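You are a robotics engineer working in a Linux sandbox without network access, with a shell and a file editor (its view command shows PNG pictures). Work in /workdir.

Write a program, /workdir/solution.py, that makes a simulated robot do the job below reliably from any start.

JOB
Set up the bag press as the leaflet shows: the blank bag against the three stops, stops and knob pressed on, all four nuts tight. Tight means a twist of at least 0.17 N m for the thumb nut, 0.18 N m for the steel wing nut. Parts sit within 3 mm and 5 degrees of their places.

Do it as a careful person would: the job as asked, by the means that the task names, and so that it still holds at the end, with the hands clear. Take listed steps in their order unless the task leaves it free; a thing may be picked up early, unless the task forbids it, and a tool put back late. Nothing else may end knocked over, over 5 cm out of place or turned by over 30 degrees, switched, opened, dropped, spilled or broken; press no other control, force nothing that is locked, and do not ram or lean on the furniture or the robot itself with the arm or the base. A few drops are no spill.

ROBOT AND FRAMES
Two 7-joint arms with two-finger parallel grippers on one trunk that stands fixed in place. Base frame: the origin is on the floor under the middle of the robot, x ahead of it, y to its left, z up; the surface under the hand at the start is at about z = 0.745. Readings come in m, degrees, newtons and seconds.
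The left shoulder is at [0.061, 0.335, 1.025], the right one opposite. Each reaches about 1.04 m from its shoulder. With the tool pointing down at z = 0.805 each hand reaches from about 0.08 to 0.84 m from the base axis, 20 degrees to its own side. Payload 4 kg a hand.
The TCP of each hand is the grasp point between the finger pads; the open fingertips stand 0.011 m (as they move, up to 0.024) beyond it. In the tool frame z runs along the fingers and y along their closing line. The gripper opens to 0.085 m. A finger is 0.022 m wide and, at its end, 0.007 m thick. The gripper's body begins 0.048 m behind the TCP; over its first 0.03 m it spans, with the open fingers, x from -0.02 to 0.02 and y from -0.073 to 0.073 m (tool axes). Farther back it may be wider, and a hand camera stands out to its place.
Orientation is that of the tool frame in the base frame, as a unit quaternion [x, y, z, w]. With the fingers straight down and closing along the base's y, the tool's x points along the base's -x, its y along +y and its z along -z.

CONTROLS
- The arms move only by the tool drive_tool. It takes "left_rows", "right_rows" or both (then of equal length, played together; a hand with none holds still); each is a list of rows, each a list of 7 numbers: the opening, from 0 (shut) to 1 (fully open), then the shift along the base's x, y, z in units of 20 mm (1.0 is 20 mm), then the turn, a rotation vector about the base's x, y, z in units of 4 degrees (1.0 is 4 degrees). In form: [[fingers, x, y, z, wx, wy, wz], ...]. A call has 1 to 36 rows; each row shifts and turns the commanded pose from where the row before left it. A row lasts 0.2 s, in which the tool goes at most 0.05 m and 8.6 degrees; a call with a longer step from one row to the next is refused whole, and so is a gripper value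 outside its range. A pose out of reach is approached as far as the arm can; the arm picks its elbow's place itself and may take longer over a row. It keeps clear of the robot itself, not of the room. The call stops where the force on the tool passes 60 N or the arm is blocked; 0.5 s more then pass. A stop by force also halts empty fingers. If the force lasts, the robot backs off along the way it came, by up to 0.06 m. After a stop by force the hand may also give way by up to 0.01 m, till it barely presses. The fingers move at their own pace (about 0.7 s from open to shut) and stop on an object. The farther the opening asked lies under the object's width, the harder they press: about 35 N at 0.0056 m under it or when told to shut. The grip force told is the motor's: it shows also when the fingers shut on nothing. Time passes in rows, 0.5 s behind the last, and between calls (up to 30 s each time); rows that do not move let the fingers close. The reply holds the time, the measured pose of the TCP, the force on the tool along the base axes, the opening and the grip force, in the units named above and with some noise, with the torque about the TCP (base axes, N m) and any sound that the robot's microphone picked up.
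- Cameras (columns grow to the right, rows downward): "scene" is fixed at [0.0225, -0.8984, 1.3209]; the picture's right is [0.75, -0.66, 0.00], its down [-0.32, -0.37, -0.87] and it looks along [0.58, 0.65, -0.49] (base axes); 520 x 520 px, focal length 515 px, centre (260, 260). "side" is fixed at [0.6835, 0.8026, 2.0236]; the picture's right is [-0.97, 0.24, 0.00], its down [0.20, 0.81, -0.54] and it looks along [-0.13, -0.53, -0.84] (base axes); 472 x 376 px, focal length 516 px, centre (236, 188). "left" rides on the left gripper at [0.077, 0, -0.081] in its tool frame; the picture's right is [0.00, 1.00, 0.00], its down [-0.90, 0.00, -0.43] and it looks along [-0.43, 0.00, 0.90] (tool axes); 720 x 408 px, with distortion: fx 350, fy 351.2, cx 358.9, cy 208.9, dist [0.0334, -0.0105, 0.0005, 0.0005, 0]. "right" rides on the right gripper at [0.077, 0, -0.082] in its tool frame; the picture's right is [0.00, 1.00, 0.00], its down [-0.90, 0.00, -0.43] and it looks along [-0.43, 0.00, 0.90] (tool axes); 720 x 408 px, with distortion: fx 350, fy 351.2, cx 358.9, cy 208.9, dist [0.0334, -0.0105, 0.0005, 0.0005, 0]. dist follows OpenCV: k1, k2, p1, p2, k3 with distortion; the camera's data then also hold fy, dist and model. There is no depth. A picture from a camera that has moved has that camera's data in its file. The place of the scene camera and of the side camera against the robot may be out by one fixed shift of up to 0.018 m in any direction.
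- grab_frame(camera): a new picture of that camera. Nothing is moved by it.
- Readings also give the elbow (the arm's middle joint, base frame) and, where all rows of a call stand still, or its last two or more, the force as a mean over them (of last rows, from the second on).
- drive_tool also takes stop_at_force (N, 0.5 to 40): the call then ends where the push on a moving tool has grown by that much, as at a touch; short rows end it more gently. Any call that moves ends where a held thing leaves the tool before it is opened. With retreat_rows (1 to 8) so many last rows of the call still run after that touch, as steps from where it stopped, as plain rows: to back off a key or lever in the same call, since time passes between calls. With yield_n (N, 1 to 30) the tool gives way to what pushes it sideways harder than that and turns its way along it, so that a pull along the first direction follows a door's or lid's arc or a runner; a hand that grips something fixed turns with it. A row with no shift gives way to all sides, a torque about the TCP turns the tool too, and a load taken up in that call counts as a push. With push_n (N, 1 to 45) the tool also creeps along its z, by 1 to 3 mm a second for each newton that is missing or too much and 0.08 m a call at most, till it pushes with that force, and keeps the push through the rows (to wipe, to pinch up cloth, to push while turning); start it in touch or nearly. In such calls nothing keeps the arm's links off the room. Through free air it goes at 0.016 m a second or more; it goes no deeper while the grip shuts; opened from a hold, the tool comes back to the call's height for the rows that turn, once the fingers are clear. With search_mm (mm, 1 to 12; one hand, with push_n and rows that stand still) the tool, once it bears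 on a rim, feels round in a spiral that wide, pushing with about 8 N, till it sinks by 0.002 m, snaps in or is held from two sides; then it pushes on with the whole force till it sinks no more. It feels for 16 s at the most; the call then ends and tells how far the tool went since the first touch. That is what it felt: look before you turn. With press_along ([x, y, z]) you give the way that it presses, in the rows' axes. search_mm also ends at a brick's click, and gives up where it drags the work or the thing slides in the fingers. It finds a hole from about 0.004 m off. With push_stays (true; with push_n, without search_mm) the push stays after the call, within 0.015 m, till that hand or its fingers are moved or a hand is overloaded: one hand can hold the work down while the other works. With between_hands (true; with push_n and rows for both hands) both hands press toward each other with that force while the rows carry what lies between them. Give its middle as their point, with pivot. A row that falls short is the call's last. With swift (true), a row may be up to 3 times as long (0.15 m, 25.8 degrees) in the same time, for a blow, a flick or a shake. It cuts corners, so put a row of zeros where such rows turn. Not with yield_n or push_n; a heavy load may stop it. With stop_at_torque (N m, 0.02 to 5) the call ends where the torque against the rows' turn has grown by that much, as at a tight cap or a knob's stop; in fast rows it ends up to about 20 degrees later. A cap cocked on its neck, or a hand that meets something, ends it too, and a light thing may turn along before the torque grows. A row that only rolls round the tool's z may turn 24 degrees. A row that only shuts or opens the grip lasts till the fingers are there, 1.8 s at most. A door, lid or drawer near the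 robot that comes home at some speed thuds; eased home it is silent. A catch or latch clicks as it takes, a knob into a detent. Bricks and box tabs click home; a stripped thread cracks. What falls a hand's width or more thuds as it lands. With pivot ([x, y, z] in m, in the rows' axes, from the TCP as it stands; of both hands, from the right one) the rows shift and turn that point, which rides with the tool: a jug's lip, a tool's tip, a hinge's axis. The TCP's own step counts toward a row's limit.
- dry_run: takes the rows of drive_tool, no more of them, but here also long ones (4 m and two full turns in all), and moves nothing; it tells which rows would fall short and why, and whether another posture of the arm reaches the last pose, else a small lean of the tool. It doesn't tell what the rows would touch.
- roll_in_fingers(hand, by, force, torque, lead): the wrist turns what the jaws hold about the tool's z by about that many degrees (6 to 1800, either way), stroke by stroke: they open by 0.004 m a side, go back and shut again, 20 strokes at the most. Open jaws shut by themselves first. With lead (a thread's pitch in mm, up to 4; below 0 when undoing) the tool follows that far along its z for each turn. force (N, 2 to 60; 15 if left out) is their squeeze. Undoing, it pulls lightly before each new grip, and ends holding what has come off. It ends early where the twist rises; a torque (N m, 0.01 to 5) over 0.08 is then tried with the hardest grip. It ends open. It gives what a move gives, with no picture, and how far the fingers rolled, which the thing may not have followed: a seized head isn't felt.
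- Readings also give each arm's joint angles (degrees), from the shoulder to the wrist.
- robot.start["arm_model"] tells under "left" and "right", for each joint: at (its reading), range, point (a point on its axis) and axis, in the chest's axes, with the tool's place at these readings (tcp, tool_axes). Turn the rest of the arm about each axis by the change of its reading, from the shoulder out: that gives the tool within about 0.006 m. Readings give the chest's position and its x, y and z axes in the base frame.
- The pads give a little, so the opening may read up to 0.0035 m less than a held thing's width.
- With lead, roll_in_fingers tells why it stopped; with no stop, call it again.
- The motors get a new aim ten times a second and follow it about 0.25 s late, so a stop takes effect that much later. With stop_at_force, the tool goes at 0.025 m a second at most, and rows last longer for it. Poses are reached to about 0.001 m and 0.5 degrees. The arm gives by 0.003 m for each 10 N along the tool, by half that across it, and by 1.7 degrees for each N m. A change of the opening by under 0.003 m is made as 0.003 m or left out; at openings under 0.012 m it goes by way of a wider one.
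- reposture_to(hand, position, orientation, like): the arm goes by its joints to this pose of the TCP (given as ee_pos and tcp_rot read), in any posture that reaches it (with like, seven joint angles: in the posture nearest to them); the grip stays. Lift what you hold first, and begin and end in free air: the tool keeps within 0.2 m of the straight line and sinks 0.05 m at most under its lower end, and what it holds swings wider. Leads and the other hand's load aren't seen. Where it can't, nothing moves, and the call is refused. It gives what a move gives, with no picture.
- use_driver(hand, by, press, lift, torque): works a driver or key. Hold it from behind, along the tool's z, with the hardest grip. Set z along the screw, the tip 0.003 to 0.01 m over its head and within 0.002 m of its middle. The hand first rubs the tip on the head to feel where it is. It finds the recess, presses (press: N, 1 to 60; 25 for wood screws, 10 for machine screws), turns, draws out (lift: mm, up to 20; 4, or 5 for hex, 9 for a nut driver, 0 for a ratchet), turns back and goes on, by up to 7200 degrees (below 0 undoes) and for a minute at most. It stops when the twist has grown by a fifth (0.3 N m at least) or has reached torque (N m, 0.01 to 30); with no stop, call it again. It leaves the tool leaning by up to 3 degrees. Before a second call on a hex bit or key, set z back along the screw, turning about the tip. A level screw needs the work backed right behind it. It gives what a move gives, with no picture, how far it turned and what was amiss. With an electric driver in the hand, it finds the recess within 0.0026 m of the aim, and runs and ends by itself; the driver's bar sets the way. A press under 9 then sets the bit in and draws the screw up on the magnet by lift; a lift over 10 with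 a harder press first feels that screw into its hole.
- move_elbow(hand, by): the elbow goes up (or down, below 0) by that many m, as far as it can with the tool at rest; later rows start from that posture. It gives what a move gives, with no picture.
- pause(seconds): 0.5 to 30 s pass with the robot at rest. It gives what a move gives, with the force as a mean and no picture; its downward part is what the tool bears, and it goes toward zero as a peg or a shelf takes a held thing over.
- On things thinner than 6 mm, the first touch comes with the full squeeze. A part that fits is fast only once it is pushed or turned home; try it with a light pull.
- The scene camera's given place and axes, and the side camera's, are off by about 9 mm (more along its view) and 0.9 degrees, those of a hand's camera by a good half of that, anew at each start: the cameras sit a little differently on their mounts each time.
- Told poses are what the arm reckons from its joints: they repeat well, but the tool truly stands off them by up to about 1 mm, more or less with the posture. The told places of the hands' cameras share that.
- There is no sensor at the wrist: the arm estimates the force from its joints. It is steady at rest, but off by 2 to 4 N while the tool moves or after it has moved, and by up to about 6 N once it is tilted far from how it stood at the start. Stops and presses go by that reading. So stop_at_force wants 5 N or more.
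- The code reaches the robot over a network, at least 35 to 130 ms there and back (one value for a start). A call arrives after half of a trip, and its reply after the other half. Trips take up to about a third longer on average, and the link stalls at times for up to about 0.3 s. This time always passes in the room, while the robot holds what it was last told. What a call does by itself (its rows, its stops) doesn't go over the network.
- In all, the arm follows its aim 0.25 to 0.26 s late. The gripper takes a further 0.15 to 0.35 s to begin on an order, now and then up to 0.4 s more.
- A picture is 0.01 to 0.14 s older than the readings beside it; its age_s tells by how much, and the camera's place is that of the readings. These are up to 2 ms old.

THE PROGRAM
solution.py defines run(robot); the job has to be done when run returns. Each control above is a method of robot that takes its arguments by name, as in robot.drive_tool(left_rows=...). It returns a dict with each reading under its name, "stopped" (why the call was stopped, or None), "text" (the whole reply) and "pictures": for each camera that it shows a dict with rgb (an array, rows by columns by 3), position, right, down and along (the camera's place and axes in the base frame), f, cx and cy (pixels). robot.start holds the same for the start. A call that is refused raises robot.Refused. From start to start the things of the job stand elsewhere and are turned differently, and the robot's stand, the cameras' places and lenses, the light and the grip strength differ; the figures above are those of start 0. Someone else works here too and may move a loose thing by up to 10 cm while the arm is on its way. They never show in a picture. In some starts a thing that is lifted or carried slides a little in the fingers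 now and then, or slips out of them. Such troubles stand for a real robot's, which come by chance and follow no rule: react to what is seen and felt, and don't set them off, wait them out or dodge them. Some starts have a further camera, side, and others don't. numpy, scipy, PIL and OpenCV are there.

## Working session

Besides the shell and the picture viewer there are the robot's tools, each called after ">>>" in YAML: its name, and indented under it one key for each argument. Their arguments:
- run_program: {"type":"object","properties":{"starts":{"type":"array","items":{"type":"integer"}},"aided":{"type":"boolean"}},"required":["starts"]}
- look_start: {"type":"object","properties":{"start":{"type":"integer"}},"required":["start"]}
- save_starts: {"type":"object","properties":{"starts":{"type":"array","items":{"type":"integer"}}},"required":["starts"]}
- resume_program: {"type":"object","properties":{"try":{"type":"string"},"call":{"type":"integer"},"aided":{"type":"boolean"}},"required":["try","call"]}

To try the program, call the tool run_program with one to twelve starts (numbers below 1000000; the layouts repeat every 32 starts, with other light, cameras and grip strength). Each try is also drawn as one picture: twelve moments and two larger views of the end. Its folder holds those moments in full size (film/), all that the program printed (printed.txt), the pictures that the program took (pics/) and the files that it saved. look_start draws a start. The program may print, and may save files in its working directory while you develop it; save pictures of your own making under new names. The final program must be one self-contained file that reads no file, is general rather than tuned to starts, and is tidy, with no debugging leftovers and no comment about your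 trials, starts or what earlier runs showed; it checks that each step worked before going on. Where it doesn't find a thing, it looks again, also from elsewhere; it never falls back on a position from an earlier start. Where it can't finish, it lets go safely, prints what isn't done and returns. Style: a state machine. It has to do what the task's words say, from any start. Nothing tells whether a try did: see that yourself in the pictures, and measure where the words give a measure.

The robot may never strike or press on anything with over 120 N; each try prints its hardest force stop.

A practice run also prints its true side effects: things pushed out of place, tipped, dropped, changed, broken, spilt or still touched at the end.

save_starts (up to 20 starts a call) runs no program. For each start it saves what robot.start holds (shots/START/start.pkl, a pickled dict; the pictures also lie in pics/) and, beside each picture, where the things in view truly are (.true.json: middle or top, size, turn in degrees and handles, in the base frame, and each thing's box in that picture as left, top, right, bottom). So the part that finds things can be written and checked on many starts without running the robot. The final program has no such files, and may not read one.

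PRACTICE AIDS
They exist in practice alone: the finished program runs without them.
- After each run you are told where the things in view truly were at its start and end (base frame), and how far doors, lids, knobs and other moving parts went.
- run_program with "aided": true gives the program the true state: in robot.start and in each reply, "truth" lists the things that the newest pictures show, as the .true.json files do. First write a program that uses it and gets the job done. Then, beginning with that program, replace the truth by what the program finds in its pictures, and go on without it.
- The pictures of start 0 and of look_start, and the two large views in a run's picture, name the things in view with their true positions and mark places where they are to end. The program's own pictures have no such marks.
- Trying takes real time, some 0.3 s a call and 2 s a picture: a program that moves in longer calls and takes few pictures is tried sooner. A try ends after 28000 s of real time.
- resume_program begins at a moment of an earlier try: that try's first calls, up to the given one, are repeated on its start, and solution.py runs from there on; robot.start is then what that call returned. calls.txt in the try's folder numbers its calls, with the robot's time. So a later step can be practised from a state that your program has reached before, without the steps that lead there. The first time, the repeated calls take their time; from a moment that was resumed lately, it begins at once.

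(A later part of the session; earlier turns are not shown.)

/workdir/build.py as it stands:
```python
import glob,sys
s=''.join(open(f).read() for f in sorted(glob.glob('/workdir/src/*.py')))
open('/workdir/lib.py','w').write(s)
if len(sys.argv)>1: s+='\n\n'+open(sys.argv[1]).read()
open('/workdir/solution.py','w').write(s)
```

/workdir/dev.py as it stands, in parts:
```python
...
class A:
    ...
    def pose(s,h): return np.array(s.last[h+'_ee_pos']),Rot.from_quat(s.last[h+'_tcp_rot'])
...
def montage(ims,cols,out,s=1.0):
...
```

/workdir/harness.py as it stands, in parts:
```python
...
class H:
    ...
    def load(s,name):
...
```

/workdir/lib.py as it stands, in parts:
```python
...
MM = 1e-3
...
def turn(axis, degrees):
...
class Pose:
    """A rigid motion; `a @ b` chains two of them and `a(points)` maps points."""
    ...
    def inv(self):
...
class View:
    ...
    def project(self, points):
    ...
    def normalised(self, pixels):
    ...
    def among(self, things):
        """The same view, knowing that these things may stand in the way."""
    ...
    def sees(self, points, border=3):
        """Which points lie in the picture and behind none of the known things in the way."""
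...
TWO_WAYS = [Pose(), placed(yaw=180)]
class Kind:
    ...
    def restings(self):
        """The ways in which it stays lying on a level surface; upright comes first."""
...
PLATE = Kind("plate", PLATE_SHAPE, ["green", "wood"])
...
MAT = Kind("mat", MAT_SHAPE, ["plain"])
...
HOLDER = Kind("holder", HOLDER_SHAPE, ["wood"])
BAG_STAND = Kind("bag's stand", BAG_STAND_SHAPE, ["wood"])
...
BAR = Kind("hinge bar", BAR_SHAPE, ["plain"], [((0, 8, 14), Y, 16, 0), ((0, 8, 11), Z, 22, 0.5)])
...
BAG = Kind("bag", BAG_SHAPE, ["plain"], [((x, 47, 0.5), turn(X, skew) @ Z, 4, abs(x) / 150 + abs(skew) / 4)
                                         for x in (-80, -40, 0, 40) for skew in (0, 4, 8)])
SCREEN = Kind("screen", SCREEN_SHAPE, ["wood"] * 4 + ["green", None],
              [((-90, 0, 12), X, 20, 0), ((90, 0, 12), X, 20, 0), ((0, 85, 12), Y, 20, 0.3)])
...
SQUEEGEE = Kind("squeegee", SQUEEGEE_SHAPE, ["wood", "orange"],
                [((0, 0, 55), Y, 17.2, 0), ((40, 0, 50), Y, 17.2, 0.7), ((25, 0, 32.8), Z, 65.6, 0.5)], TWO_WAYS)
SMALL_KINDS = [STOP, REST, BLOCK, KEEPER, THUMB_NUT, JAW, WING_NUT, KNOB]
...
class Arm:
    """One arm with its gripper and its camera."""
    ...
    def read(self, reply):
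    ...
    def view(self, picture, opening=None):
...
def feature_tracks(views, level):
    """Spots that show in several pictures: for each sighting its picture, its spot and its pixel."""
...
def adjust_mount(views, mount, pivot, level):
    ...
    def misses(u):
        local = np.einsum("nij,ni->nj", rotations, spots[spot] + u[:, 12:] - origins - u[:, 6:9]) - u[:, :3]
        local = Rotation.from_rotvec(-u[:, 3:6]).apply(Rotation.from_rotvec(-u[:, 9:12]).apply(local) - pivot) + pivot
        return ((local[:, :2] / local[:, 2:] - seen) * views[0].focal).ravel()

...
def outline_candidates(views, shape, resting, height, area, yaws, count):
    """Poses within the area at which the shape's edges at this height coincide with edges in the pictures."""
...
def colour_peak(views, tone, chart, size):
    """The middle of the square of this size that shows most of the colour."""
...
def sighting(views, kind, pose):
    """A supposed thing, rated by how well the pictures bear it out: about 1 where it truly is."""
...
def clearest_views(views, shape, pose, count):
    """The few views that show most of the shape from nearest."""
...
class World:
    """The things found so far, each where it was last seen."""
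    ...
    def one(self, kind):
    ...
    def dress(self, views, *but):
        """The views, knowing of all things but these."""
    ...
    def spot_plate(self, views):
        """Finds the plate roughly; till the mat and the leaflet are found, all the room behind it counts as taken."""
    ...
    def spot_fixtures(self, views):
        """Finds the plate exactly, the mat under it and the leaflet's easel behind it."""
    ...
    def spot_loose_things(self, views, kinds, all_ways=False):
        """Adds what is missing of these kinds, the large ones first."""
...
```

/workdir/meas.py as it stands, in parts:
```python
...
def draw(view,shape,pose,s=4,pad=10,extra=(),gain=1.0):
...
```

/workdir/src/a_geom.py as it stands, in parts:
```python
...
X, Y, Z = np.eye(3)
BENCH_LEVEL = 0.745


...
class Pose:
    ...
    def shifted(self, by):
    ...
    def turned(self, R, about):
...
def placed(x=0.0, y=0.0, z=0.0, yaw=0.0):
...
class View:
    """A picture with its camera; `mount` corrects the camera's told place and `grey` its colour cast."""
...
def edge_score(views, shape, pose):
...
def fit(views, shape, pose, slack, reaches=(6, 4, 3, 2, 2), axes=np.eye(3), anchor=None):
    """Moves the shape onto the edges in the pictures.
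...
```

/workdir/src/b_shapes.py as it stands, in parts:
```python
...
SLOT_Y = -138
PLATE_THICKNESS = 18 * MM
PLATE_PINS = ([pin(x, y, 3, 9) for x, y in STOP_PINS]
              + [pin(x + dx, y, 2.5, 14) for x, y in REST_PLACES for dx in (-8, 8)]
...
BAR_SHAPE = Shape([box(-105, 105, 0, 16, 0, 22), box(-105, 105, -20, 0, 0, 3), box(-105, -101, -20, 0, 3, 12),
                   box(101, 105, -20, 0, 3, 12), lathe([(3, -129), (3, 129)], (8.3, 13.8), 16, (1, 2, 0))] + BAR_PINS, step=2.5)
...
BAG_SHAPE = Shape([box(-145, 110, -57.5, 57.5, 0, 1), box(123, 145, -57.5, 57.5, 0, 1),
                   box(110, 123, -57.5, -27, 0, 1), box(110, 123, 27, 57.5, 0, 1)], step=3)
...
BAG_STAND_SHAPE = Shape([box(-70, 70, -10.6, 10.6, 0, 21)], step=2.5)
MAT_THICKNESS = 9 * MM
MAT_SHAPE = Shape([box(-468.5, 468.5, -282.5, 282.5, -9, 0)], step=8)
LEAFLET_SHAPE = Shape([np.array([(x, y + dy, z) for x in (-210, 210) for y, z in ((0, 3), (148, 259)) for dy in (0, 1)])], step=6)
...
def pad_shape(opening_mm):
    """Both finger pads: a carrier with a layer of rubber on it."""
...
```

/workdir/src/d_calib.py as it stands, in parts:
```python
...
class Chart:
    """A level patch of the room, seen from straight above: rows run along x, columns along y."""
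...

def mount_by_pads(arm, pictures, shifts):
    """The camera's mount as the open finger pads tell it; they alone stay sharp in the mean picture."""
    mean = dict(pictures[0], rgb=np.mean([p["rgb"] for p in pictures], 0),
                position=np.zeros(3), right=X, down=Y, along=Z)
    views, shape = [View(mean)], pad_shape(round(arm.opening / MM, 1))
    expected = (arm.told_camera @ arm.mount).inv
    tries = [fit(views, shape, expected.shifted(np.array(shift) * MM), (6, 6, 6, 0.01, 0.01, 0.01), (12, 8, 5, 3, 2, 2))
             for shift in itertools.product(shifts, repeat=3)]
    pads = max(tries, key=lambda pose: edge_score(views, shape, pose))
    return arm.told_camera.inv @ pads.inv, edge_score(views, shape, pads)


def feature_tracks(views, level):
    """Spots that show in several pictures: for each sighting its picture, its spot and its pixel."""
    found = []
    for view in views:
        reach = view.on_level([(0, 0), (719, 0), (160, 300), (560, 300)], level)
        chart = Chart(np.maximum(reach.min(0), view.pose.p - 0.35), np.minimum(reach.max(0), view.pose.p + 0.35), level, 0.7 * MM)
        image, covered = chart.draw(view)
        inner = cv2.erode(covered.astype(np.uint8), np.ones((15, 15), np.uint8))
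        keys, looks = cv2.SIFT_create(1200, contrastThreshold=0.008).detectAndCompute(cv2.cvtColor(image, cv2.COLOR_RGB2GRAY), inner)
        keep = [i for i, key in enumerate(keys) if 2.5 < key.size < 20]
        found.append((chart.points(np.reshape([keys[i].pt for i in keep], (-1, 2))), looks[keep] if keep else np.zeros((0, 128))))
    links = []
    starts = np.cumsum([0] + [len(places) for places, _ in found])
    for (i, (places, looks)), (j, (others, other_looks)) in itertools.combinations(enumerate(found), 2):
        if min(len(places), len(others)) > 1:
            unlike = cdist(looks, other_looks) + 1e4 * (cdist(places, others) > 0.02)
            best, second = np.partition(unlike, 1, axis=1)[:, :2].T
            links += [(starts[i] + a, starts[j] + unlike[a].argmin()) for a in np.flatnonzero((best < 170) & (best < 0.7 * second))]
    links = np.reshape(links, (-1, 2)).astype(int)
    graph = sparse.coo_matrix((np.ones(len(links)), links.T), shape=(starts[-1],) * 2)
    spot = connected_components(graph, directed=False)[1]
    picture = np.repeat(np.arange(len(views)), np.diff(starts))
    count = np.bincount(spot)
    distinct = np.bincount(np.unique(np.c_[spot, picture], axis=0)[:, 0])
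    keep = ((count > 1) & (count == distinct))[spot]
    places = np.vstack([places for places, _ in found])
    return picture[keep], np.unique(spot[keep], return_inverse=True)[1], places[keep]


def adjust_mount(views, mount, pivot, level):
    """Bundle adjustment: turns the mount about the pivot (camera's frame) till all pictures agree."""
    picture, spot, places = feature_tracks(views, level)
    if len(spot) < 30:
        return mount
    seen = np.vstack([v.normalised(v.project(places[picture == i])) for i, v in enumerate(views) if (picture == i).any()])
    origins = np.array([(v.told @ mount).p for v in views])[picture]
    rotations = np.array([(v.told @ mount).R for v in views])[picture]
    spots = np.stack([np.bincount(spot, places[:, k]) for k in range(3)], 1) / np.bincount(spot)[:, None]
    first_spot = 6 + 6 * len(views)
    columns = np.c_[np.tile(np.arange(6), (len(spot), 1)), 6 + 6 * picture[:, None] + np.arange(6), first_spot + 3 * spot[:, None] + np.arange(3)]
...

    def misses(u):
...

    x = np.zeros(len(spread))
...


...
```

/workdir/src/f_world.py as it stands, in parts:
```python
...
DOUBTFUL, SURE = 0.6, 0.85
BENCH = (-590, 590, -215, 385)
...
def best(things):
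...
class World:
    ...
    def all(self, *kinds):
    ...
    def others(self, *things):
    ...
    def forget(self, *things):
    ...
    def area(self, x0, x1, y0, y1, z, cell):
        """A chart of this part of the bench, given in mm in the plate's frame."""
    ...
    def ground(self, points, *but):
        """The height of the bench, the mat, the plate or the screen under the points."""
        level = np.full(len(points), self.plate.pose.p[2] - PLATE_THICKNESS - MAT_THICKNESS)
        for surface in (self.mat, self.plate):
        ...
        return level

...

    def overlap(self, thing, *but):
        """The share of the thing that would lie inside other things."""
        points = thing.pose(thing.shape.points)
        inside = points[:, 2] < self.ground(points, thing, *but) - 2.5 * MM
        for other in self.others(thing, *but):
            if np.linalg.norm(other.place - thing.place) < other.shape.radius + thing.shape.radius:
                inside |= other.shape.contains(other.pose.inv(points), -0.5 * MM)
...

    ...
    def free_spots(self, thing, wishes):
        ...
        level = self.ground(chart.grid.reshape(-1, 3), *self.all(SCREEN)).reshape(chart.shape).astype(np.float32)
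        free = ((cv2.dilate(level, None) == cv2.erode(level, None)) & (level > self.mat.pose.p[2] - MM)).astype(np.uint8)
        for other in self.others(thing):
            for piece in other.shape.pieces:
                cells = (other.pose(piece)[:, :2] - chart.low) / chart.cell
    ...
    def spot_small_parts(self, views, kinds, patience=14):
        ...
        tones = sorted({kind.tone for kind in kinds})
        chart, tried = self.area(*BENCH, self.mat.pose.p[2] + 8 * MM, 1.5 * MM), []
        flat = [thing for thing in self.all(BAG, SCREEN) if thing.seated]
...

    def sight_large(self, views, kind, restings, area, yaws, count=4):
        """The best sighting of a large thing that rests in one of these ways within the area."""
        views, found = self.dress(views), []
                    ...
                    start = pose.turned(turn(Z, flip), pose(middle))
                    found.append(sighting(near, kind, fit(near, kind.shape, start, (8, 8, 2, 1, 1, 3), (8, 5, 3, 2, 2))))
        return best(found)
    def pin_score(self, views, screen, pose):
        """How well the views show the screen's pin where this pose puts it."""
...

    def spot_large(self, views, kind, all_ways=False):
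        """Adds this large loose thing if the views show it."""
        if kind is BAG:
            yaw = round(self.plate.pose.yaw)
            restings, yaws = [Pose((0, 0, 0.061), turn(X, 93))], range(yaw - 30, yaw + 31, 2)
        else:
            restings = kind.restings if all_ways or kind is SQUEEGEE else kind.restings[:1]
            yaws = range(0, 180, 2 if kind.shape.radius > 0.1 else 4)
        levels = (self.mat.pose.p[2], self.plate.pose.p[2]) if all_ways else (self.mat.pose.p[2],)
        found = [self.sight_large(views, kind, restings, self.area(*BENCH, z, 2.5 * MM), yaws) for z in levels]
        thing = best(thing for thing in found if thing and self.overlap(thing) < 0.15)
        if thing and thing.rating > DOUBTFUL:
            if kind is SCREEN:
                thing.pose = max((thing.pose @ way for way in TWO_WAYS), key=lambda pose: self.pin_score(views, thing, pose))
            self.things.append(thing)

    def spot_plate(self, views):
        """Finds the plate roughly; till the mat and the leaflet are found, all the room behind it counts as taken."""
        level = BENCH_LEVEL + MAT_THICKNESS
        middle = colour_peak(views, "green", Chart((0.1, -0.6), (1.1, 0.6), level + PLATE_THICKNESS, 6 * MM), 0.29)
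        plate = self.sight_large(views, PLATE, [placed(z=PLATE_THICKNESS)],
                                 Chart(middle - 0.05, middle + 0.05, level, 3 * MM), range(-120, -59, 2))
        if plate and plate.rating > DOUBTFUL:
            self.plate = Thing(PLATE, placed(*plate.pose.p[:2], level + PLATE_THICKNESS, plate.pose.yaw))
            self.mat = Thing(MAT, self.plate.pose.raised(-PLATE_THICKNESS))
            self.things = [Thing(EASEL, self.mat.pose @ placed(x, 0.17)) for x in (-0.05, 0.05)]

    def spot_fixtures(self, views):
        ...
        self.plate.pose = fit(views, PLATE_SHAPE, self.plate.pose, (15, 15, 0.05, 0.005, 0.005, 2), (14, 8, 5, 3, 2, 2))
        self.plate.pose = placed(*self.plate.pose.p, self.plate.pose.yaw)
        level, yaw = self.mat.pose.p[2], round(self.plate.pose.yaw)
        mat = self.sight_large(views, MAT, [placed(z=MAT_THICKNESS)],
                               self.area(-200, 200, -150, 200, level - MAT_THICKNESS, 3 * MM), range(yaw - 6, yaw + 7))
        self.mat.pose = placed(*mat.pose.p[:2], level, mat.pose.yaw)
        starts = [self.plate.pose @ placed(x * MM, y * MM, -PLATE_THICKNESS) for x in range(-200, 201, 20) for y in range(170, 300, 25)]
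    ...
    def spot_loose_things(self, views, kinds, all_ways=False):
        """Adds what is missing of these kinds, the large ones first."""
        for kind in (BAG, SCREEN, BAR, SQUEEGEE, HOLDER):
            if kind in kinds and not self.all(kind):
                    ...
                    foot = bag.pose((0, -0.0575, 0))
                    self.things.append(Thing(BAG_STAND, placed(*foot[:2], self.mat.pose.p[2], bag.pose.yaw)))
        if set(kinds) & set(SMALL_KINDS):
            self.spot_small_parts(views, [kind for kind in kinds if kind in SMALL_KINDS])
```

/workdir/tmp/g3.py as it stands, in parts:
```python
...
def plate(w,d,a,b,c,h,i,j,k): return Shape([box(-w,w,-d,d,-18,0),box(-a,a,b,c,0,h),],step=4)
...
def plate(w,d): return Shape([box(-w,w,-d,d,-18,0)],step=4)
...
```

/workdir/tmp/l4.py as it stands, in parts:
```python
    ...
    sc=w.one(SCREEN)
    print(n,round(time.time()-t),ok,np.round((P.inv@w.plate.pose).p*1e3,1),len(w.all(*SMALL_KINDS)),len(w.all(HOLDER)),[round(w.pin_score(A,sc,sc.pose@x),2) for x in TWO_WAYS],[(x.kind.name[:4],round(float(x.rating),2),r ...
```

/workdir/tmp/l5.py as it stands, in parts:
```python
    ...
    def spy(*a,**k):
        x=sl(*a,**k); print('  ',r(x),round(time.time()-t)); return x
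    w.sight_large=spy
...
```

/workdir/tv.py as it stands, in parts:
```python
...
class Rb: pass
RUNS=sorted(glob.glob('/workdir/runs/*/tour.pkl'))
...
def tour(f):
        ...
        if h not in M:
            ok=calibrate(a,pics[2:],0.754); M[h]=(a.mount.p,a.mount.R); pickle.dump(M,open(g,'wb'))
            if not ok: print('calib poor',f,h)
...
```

```bash
cd /workdir && cat > tmp/c6.py <<'EOF'
from tv import *
import time,sys
def adj(views, mount, pivot, levels, fs, plane):
    picture, spot, places = TR
    seen = np.vstack([v.normalised(v.project(places[picture == i])) for i, v in enumerate(views) if (picture == i).any()])
    origins = np.array([(v.told @ mount).p for v in views])[picture]
    rotations = np.array([(v.told @ mount).R for v in views])[picture]
    spots = np.stack([np.bincount(spot, places[:, k]) for k in range(3)], 1) / np.bincount(spot)[:, None]
    first_spot = 6 + 6 * len(views)
    columns = np.c_[np.tile(np.arange(6), (len(spot), 1)), 6 + 6 * picture[:, None] + np.arange(6), first_spot + 3 * spot[:, None] + np.arange(3)]
    spread = np.r_[fs, [0.007] * 3, np.tile([0.4 * MM] * 3 + [0.0006] * 3, len(views)), np.full(spots.size, 0.02)]
    def misses(u):
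        local = np.einsum("nij,ni->nj", rotations, spots[spot] + u[:, 12:] - origins - u[:, 6:9])
        local = Rotation.from_rotvec(-u[:, 3:6]).apply(Rotation.from_rotvec(-u[:, 9:12]).apply(local) - pivot) + pivot
        local[:,2]+=u[:,0]*pivot[2]
        return ((local[:, :2] / local[:, 2:]*(1+u[:,:1]) +u[:,1:3] - seen) * views[0].focal).ravel()
    x = np.zeros(len(spread)); zi=first_spot+2+3*np.arange(len(spots))
    for scale in (10, 6, 4, 2, 1, 0.7, 0.5, 0.5,.5,.5):
        miss = misses(x[columns])
        slopes = np.stack([(misses(x[columns] + 1e-6 * e) - miss) / 1e-6 for e in np.eye(15)], 1)
        J = sparse.csr_matrix((slopes.ravel(), (np.repeat(np.arange(len(miss)), 15), np.repeat(columns, 2, 0).ravel())), (len(miss), len(x)))
        error = np.linalg.norm(miss.reshape(-1, 2), axis=1)
        weight = np.repeat(1 / (1 + (error / scale) ** 2) ** 2, 2) / 0.3 ** 2
        stiff=spread**-2.0; off=x.copy()
        h=(spots[:,2]+x[zi])[:,None]-levels; h=h[np.arange(len(h)),np.abs(h).argmin(1)]
        if plane and scale<=2:
            off[zi]=h; stiff[zi]+=1/(1+(h/(2.5*MM*scale))**2)**2/(1*MM)**2
        x -= spsolve((J.T @ sparse.diags(weight) @ J + sparse.diags(stiff)).tocsc(), J.T @ (weight * miss) + off*stiff)
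    ok=np.abs(h)<3*MM; pv=x[6:first_spot].reshape(-1,6)
    return f'f{x[0]*100:+.2f} c{np.round(x[1:3]*350,1)} r{np.round(np.degrees(x[3:6]),2)} e{np.median(error):.2f} h{np.median(h[ok])*1e3:+.1f} pv{pv[:,:3].std()*1e3:.2f}/{np.degrees(pv[:,3:].std()):.3f} z{pv[:,2].mean()*1e3:+.1f}'
for run in RUNS:
    n,V,T,P=tour(run); d=pickle.load(open(run,'rb')); rb=Rb(); rb.start=d['start']; M=pickle.load(open(run.replace('tour','mounts'),'rb'))
    for h in V:
        a=Arm(rb,h); a.mount=Pose(*M[h]); pivot=(a.told_camera@a.mount).inv(np.zeros(3)); vs=V[h][2:]; TR=feature_tracks(vs,.754); L=np.array([.745,.754,.772])
        print(n,h[0],adj(vs,a.mount,pivot,L,[1e-6]*3,True),'|',adj(vs,a.mount,pivot,L,[.01,1e-6,1e-6],True),flush=True)
EOF
./py tmp/c6.py
```

```text
64 l f-0.00 c[ 0. -0.] r[ 0.02 -0.11  0.02] e0.10 h-0.0 pv0.36/0.024 z+0.1 | f-0.14 c[ 0. -0.] r[ 0.01 -0.1   0.02] e0.10 h-0.0 pv0.35/0.023 z+0.1
64 r f+0.00 c[-0. -0.] r[-0.11 -0.01  0.03] e0.11 h-0.0 pv0.28/0.017 z+0.0 | f+0.39 c[-0. -0.] r[-0.08 -0.    0.03] e0.11 h-0.0 pv0.26/0.018 z+0.1
68 l f+0.00 c[ 0. -0.] r[-0.07  0.01 -0.05] e0.09 h-0.1 pv0.35/0.014 z-0.0 | f+0.43 c[ 0. -0.] r[-0.07  0.01 -0.05] e0.09 h-0.1 pv0.32/0.013 z+0.1
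68 r f-0.00 c[-0. -0.] r[-0.02 -0.01  0.05] e0.10 h-0.0 pv0.24/0.014 z+0.1 | f-0.11 c[-0. -0.] r[-0.03 -0.01  0.05] e0.11 h-0.0 pv0.23/0.013 z+0.1
74 l f+0.00 c[-0. -0.] r[-0.01  0.06  0.05] e0.09 h-0.0 pv0.39/0.010 z-0.1 | f+0.48 c[-0.  0.] r[-0.01  0.04  0.02] e0.08 h+0.0 pv0.42/0.010 z-0.1
74 r f-0.00 c[-0.  0.] r[ 0.12 -0.    0.01] e0.09 h-0.0 pv0.18/0.008 z+0.1 | f-0.33 c[-0.  0.] r[0.09 0.   0.01] e0.09 h+0.0 pv0.13/0.006 z-0.0
79 l f-0.00 c[-0.  0.] r[0.1  0.08 0.08] e0.11 h-0.0 pv0.44/0.012 z-0.1 | f-0.32 c[-0.  0.] r[0.09 0.08 0.08] e0.11 h-0.0 pv0.42/0.012 z-0.1
79 r f-0.00 c[ 0. -0.] r[ 0.02 -0.1  -0.02] e0.11 h-0.0 pv0.31/0.012 z+0.2 | f-0.77 c[-0. -0.] r[-0.06 -0.12 -0.02] e0.09 h+0.0 pv0.18/0.009 z+0.0
85 l f+0.00 c[-0. -0.] r[-0.1  -0.    0.08] e0.09 h-0.0 pv0.36/0.019 z-0.1 | f+0.50 c[-0. -0.] r[-0.1   0.    0.07] e0.08 h-0.0 pv0.31/0.016 z+0.0
85 r f+0.00 c[-0.  0.] r[ 0.07  0.05 -0.08] e0.13 h+0.5 pv0.56/0.020 z-0.3 | f+1.02 c[-0.  0.] r[ 0.17  0.12 -0.06] e0.12 h+0.2 pv0.42/0.015 z-0.2
87 l f+0.00 c[ 0. -0.] r[-0.03  0.02 -0.03] e0.10 h-0.0 pv0.43/0.021 z+0.1 | f+0.16 c[ 0. -0.] r[-0.03  0.02 -0.03] e0.10 h-0.0 pv0.43/0.022 z+0.1
87 r f+0.00 c[-0. -0.] r[-0.    0.    0.06] e0.12 h+0.0 pv0.23/0.011 z+0.0 | f+0.08 c[-0. -0.] r[ 0.   -0.    0.06] e0.12 h+0.0 pv0.23/0.011 z+0.0
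94 l f+0.00 c[ 0. -0.] r[-0.01  0.02 -0.03] e0.10 h-0.0 pv0.33/0.015 z-0.0 | f+0.05 c[ 0. -0.] r[-0.01  0.01 -0.04] e0.10 h-0.0 pv0.33/0.015 z-0.0
94 r f-0.00 c[-0. -0.] r[-0.08  0.02 -0.  ] e0.11 h-0.0 pv0.20/0.010 z+0.1 | f-0.01 c[-0. -0.] r[-0.08  0.02 -0.  ] e0.11 h-0.0 pv0.20/0.010 z+0.1
95 l f+0.00 c[-0.  0.] r[0.03 0.03 0.1 ] e0.10 h+0.0 pv0.38/0.012 z-0.2 | f+0.06 c[-0.  0.] r[0.03 0.03 0.1 ] e0.10 h+0.0 pv0.38/0.012 z-0.2
95 r f-0.00 c[-0.  0.] r[ 0.05 -0.02  0.02] e0.07 h-0.0 pv0.11/0.006 z+0.0 | f-0.46 c[-0.  0.] r[ 0.03 -0.06  0.03] e0.07 h+0.0 pv0.10/0.005 z+0.0
```

```bash
cd /workdir && python3 - <<'EOF'
s=open('src/d_calib.py').read()
old=s[s.index('def mount_by_pads'):s.index('def feature_tracks')]
new='''def mount_by_pads(arm, pictures, shifts):
    """The camera's mount as the open finger pads tell it; they alone stay sharp in the mean picture."""
    mean = dict(pictures[0], rgb=np.mean([p["rgb"] for p in pictures], 0),
                position=np.zeros(3), right=X, down=Y, along=Z)
    views, shape = [View(mean)], pad_shape(round(arm.opening / MM, 1))
    expected = (arm.told_camera @ arm.mount).inv
    tries = [fit(views, shape, expected.shifted(np.array(shift) * (MM, MM, 1.5 * MM)), (8, 8, 12, 0.01, 0.01, 0.01), (12, 8, 5, 3, 2, 2))
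             for shift in itertools.product(shifts, repeat=3)]
    pads = max(tries, key=lambda pose: edge_score(views, shape, pose))
    return arm.told_camera.inv @ pads.inv, edge_score(views, shape, pads)


'''
s=s.replace(old,new)
old=s[s.index('def adjust_mount'):]
new='''def adjust_mount(views, mount, pivot):
    """Bundle adjustment: turns the mount about the pivot (camera's frame) till the pictures agree on level surfaces."""
    picture, spot, places = feature_tracks(views, MAT_LEVEL)
    if len(spot) < 30:
        return mount
    seen = np.vstack([v.normalised(v.project(places[picture == i])) for i, v in enumerate(views) if (picture == i).any()])
    origins = np.array([(v.told @ mount).p for v in views])[picture]
    rotations = np.array([(v.told @ mount).R for v in views])[picture]
    spots = np.stack([np.bincount(spot, places[:, k]) for k in range(3)], 1) / np.bincount(spot)[:, None]
    first_spot = 3 + 6 * len(views)
    columns = np.c_[np.tile(np.arange(3), (len(spot), 1)), 3 + 6 * picture[:, None] + np.arange(6),
                    first_spot + 3 * spot[:, None] + np.arange(3)]
    heights = first_spot + 2 + 3 * np.arange(len(spots))
    spread = np.r_[[0.007] * 3, np.tile([0.4 * MM] * 3 + [0.0006] * 3, len(views)), np.full(spots.size, 0.02)]

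    def misses(u):
        local = np.einsum("nij,ni->nj", rotations, spots[spot] + u[:, 9:] - origins - u[:, 3:6])
        local = Rotation.from_rotvec(-u[:, :3]).apply(Rotation.from_rotvec(-u[:, 6:9]).apply(local) - pivot) + pivot
        return ((local[:, :2] / local[:, 2:] - seen) * views[0].focal).ravel()

    x = np.zeros(len(spread))
    for scale in (10, 6, 4, 2, 1, 0.7, 0.5, 0.5, 0.5):
        miss = misses(x[columns])
        slopes = np.stack([(misses(x[columns] + 1e-6 * e) - miss) / 1e-6 for e in np.eye(12)], 1)
        J = sparse.csr_matrix((slopes.ravel(), (np.repeat(np.arange(len(miss)), 12), np.repeat(columns, 2, 0).ravel())),
                              (len(miss), len(x)))
        error = np.linalg.norm(miss.reshape(-1, 2), axis=1)
        weight = np.repeat(1 / (1 + (error / scale) ** 2) ** 2, 2) / 0.3 ** 2
        stiffness, strayed = spread ** -2.0, x.copy()
        if scale <= 2:
            above = (spots[:, 2] + x[heights])[:, None] - (BENCH_LEVEL, MAT_LEVEL, PLATE_LEVEL)
            strayed[heights] = above[np.arange(len(above)), np.abs(above).argmin(1)]
            stiffness[heights] += (MM * (1 + (strayed[heights] / (2.5 * MM * scale)) ** 2)) ** -2
        x -= spsolve((J.T @ sparse.diags(weight) @ J + sparse.diags(stiffness)).tocsc(), J.T @ (weight * miss) + stiffness * strayed)
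    return mount @ Pose().turned(Rotation.from_rotvec(x[:3]).as_matrix(), pivot)


def calibrate(arm, pictures):
    """Finds where the camera truly sits on the hand; tells whether the pads were made out."""
    for shifts in ((-10, -5, 0, 5, 10), (-3, 0, 3), (-6, -1.5, 1.5, 6)):
        arm.mount, score = mount_by_pads(arm, pictures, shifts)
        if score > 0.7:
            break
    pivot = (arm.told_camera @ arm.mount).inv(np.zeros(3))
    arm.mount = adjust_mount([arm.view(p) for p in pictures], arm.mount, pivot)
    arm.mount, score = mount_by_pads(arm, pictures, [0])
    return score > 0.4
'''
s=s.replace(old,new); open('src/d_calib.py','w').write(s)

s=open('src/a_geom.py').read()
s=s.replace('''BENCH_LEVEL = 0.745
''','''MAT_THICKNESS, PLATE_THICKNESS = 9 * MM, 18 * MM
BENCH_LEVEL = 0.745
MAT_LEVEL = BENCH_LEVEL + MAT_THICKNESS
PLATE_LEVEL = MAT_LEVEL + PLATE_THICKNESS
''')
open('src/a_geom.py','w').write(s)
s=open('src/b_shapes.py').read()
s=s.replace('PLATE_THICKNESS = 18 * MM\n','').replace('MAT_THICKNESS = 9 * MM\n','')
open('src/b_shapes.py','w').write(s)

s=open('src/f_world.py').read()
s=s.replace('np.full(len(points), self.plate.pose.p[2] - PLATE_THICKNESS - MAT_THICKNESS)','np.full(len(points), BENCH_LEVEL)')
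s=s.replace('(level > self.mat.pose.p[2] - MM)','(level > MAT_LEVEL - MM)')
s=s.replace('self.area(*BENCH, self.mat.pose.p[2] + 8 * MM, 1.5 * MM)','self.area(*BENCH, MAT_LEVEL + 8 * MM, 1.5 * MM)')
s=s.replace('levels = (self.mat.pose.p[2], self.plate.pose.p[2]) if all_ways else (self.mat.pose.p[2],)','levels = (MAT_LEVEL, PLATE_LEVEL) if all_ways else (MAT_LEVEL,)')
s=s.replace('placed(*foot[:2], self.mat.pose.p[2], bag.pose.yaw)','placed(*foot[:2], MAT_LEVEL, bag.pose.yaw)')
s=s.replace('''        level = BENCH_LEVEL + MAT_THICKNESS
        middle = colour_peak(views, "green", Chart((0.1, -0.6), (1.1, 0.6), level + PLATE_THICKNESS, 6 * MM), 0.29)''','''        middle = colour_peak(views, "green", Chart((0.1, -0.6), (1.1, 0.6), PLATE_LEVEL, 6 * MM), 0.29)''')
s=s.replace('Chart(middle - 0.05, middle + 0.05, level, 3 * MM)','Chart(middle - 0.05, middle + 0.05, MAT_LEVEL, 3 * MM)')
s=s.replace('level + PLATE_THICKNESS, plate.pose.yaw','PLATE_LEVEL, plate.pose.yaw')
s=s.replace('''        self.plate.pose = placed(*self.plate.pose.p, self.plate.pose.yaw)
        level, yaw = self.mat.pose.p[2], round(self.plate.pose.yaw)''','''        self.plate.pose = placed(*self.plate.pose.p[:2], PLATE_LEVEL, self.plate.pose.yaw)
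        yaw = round(self.plate.pose.yaw)''')
s=s.replace('level - MAT_THICKNESS, 3 * MM)','BENCH_LEVEL, 3 * MM)').replace('placed(*mat.pose.p[:2], level, mat.pose.yaw)','placed(*mat.pose.p[:2], MAT_LEVEL, mat.pose.yaw)')
# overlap: ground only counts from 5 mm down
s=s.replace('self.ground(points, thing, *but) - 2.5 * MM','self.ground(points, thing, *but) - 4 * MM')
s=s.replace('''    def overlap(self, thing, *but):''','''    def overlap(self, thing):''').replace('self.ground(points, thing, *but)','self.ground(points, thing)').replace('self.others(thing, *but):\n            if np.linalg','self.others(thing):\n            if np.linalg')
s=s.replace('(8, 8, 2, 1, 1, 3), (8, 5, 3, 2, 2))))','(8, 8, 0.3, 0.7, 0.7, 3), (8, 5, 3, 2, 2))))')
open('src/f_world.py','w').write(s)
EOF
sed -i 's/calibrate(a,pics\[2:\],0.754)/calibrate(a,pics[2:])/' tv.py; rm runs/018*/mounts.pkl; python3 build.py; (./py tmp/l4.py 64 68 74 79 > tmp/o1.txt 2>&1 & ) ; sleep 1; sed -i 's/^    n,V,T,P=tour(run); t=time.time()\n    if len/XX/' tmp/l4.py; sleep 420; cat tmp/o1.txt
```

```text
64 46 True [-0.   1.8  0. ] 15 1 [np.float64(0.7), np.float64(0.02)] [('knob', 1.15, 3), ('wing', 1.06, 122), ('wing', 1.06, 1)] ['rest e244 dy124 r1.20 t0/0', 'bag e9 dy-0 r0.86 t91/93']
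68 44 True [1.4 2.4 0. ] 16 0 [np.float64(0.62), np.float64(0.01)] [('knob', 1.21, 5), ('wing', 1.0, 91), ('wing', 1.1, 91)] ['rest e458 dy-98 r1.17 t0/0', 'bag e404 dy-1 r0.70 t90/93', 'squeegee e2 dy0 r0.71 t1/0']
74 36 True [0.5 0.2 0. ] 16 1 [np.float64(0.67), np.float64(0.05)] [('knob', 1.14, 1), ('wing', 0.85, 90), ('wing', 1.06, 0)] []
79 41 True [-2.1  0.2  0. ] 16 1 [np.float64(0.57), np.float64(0.04)] [('knob', 1.06, 3), ('wing', 0.95, 92), ('wing', 1.0, 2)] ['NO hinge bar', 'keeper e6 dy-4 r0.82 t12/20', 'screen e1 dy0 r0.73 t0/0']
```

```bash
cd /workdir && (./py tmp/l5.py 64 68 > tmp/o1.txt 2>&1 &) ; cat > tmp/l6.py <<'EOF'
from tv import *
import time,sys,lib
from meas import draw,montage
run=[r for r in RUNS if 'start79' in r][0]
n,V,T,P=tour(run); A=V['left']+V['right']
w=World(); w.spot_plate(V['left'][:2]+V['right'][:2]); ok=w.spot_fixtures(A); w.spot_loose_things(A,[BAG,SCREEN])
r=lambda p:f'{np.round((P.inv@p).p*1e3).astype(int).tolist()} {(P.inv@p).yaw:.0f}/{p.tilt:.0f}'
D=w.dress(A)
for cell in (2,2.5,3):
    c=outline_candidates(D,BAR_SHAPE,BAR.restings[0],.022,w.area(*BENCH,.754,cell*MM),range(0,180,2),10); print([r(p) for p in c])
q=[t for t in T if 'hinge bar' in t['name']][0]; R=turn(Z,q['yaw']); p=Pose(q['centre']-R@BAR_SHAPE.centre,R); print('true',r(p),r(w.one(BAG).pose))
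vs=clearest_views(D,BAR_SHAPE,p,4); print([round(v.sees(p(BAR_SHAPE.points)).mean(),2) for v in D]); 
montage([draw(v,BAR_SHAPE,p,400,30) for v in vs],4,'tmp/a.png')
EOF
./py tmp/l6.py; sleep 60; cat tmp/o1.txt
```

```text
['[-356, 143, -18] 180/0', '[-346, 143, -18] 180/0', '[352, 141, -18] 170/0', '[-38, -129, -18] 180/0', '[316, 157, -18] 180/0', '[168, -45, -18] 90/0', '[-294, 143, -18] 180/0', '[-46, -129, -18] 180/0', '[296, 149, -18] 170/0', '[-326, 143, -18] 180/0']
['[169, -45, -18] 90/0', '[-354, 143, -18] 180/0', '[295, 148, -18] 170/0', '[308, 155, -18] 180/0', '[-47, -130, -18] -178/0', '[356, 155, -18] 180/0', '[271, 155, -18] 180/0', '[-344, 143, -18] 180/0', '[38, -122, -18] -178/0', '[-39, -145, -18] -174/0']
['[169, -44, -18] 90/0', '[-39, -127, -18] -178/0', '[297, 149, -18] 170/0', '[318, 158, -18] 180/0', '[270, 155, -18] -178/0', '[-39, -142, -18] -174/0', '[36, -121, -18] -176/0', '[354, 143, -18] 168/0', '[-354, 143, -18] 180/0', '[48, -136, -18] -178/0']
true [-366, 233, -18] -174/0 [-321, 158, 43] 0/93
[np.float64(0.0), np.float64(0.0), np.float64(0.0), np.float64(0.0), np.float64(0.0), np.float64(0.34), np.float64(0.0), np.float64(0.0), np.float64(0.0), np.float64(0.0), np.float64(0.0), np.float64(0.0), np.float64(0.0), np.float64(0.0), np.float64(0.0), np.float64(0.0), np.float64(0.0), np.float64(0.0), np.float64(0.01)]
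```

```bash
cd /workdir && cat tmp/o1.txt; python3 - <<'EOF'
s=open('src/f_world.py').read()
old=s[s.index('    def spot_large'):s.index('    def spot_plate')]
new='''    def spot_large(self, views, kind, all_ways=False):
        """Adds this large loose thing if the views show it."""
        restings = kind.restings if all_ways or kind is SQUEEGEE else kind.restings[:1]
        yaws = range(0, 180, 2 if kind.shape.radius > 0.1 else 4)
        found = self.sight_large([view.among([self.plate]) for view in views], kind, restings, self.area(*BENCH, MAT_LEVEL, 2.5 * MM), yaws)
        if all_ways:
            found += self.sight_large(views, kind, restings, self.area(-150, 150, -150, 150, PLATE_LEVEL, 2.5 * MM), yaws)
        thing = best(thing for thing in found if self.overlap(thing) < 0.15)
        if thing and thing.rating > DOUBTFUL + 0.1 * (kind is BAR):
            if kind is SCREEN:
                thing.pose = max((thing.pose @ way for way in TWO_WAYS), key=lambda pose: self.pin_score(views, thing, pose))
            self.things.append(thing)

    def spot_bag(self, views):
        """Adds the bag if the views show it upright in its stand."""
        self.forget(*self.all(BAG_STAND))
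        yaw, dressed, pairs = round(self.plate.pose.yaw), self.dress(views), []
        for stand in self.sight_large(views, BAG_STAND, [Pose()], self.area(*BENCH, MAT_LEVEL, 2.5 * MM), range(yaw - 40, yaw + 41, 4), 10):
            upright = stand.pose @ Pose((0, 0, 0.061), turn(X, 93))
            near = clearest_views(dressed, BAG_SHAPE, upright, 5)
            pairs.append((sighting(near, BAG, fit(near, BAG_SHAPE, upright, (8, 8, 1, 3, 3, 3), (8, 5, 3, 2, 2))), stand))
        bag, stand = max(pairs, key=lambda pair: pair[0].rating + pair[1].rating)
        if bag.rating > DOUBTFUL:
            self.things += [bag, stand]

'''
s=s.replace(old,new)
s=s.replace('''        """The best sighting of a large thing that rests in one of these ways within the area."""''','''        """Sightings of a large thing that rests in one of these ways within the area."""''')
s=s.replace('''(8, 5, 3, 2, 2))))
        return best(found)
''','''(8, 5, 3, 2, 2))))
        return found
''')
s=s.replace('area, yaws, count=4):','area, yaws, count=5):')
s=s.replace('''        plate = self.sight_large(views, PLATE, [placed(z=PLATE_THICKNESS)],
                                 Chart(middle - 0.05, middle + 0.05, MAT_LEVEL, 3 * MM), range(-120, -59, 2))''','''        plate = best(self.sight_large(views, PLATE, [placed(z=PLATE_THICKNESS)],
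                                      Chart(middle - 0.05, middle + 0.05, MAT_LEVEL, 3 * MM), range(-120, -59, 2)))''')
s=s.replace('''        mat = self.sight_large(views, MAT, [placed(z=MAT_THICKNESS)],
                               self.area(-200, 200, -150, 200, BENCH_LEVEL, 3 * MM), range(yaw - 6, yaw + 7))''','''        mat = best(self.sight_large(views, MAT, [placed(z=MAT_THICKNESS)],
                                    self.area(-200, 200, -150, 200, BENCH_LEVEL, 3 * MM), range(yaw - 6, yaw + 7), 3))''')
old=s[s.index('        for kind in (BAG, SCREEN, BAR, SQUEEGEE, HOLDER):'):s.index('        if set(kinds) & set(SMALL_KINDS):')]
s=s.replace(old,'''        if BAG in kinds and not self.all(BAG):
            self.spot_bag(views)
        for kind in (SCREEN, SQUEEGEE, HOLDER, BAR):
            if kind in kinds and not self.all(kind):
                self.spot_large(views, kind, all_ways)
''')
open('src/f_world.py','w').write(s)
EOF
python3 build.py; sed -i "s/x=sl(\*a,\*\*k); print('  ',r(x),round(time.time()-t)); return x/x=sl(*a,**k); print('  ',r(best(x)),round(time.time()-t)); return x/" tmp/l5.py; python3 - <<'EOF'
s=open('/workdir/tmp/l4.py').read()
s=s.replace("""    n,V,T,P=tour(run); t=time.time()
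    if len(sys.argv)>1 and str(n) not in sys.argv: continue
""","""    if len(sys.argv)>1 and not any('start'+a+'/' in run for a in sys.argv[1:]): continue
    n,V,T,P=tour(run); t=time.time()
""").replace("round(w.pin_score(A,sc,sc.pose@x),2)","round(float(w.pin_score(A,sc,sc.pose@x)),2)")
open('/workdir/tmp/l4.py','w').write(s)
EOF
```

```text
64 fixtures 7
   bag [-328, 157, 43] -0/91 0.86 ov0.00 10
   screen [-400, -73, -20] -172/0 0.98 ov0.00 13
   hinge bar [-312, 94, -20] 0/0 0.83 ov0.00 16
   squeegee [476, 116, -10] 121/90 0.83 ov0.00 22
   holder [310, 154, -18] 180/0 1.12 ov0.00 24
red[352,-11]1.24 red[415,-13]1.18 bla[430,-149]1.15 yel[214,-77]1.28 bla[400,80]1.24 yel[272,-77]1.27 blu[304,220]1.25 bla[371,217]1.31 blu[269,85]1.25 whi[440,-104]1.20 yel[242,-178]1.15 yel[304,-175]1.15 yel[382,-94]1.04 whi[476,-34]1.06 whi[226,10]0.52 whi[-590,119]-1.00 whi[-415,-79]0.57 whi[-349,-70]0.53 whi[-590,55]0.37 whi[-446,-85]0.59 whi[-590,154]-1.00 whi[338,-76]1.06 whi[460,368]0.51 whi[-590,-73]0.34 whi[-590,-58]0.26 whi[-463,23]-1.00 whi[-550,-205]0.43 whi[-127,-107]0.09 whi[-263,-211]0.40 42
68 fixtures 7
   bag [-65, -154, 43] -1/90 0.70 ov0.00 9
   screen [-346, -81, -19] 170/0 0.88 ov0.00 12
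   hinge bar [-333, 259, -18] 168/0 0.82 ov0.00 15
   squeegee [311, 153, -17] -180/1 0.71 ov0.00 21
   holder [0, -136, -18] 179/1 0.75 ov0.59 23
red[351,-13]1.31 bla[410,-148]1.21 red[414,-13]1.28 bla[440,125]1.25 bla[354,66]1.43 blu[276,80]1.29 yel[198,-136]1.13 whi[344,216]1.17 blu[182,119]1.31 yel[228,-91]1.31 yel[276,-135]1.16 yel[273,-76]1.30 yel[324,-198]1.28 whi[-588,116]-1.00 whi[126,-189]0.67 whi[326,-82]1.00 whi[-327,-76]0.68 whi[-394,-66]0.73 whi[462,372]0.59 whi[441,-69]1.10 whi[-294,-81]0.46 whi[309,-213]0.42 whi[-471,-213]0.71 whi[338,-210]0.49 whi[-588,63]0.06 whi[60,-132]0.40 whi[-388,170]0.36 whi[-124,-109]0.05 whi[167,96]-1.00 whi[591,285]0.27 whi[-177,243]-1.00 whi[371,161]-1.00 whi[-247,168]0.35 44
```

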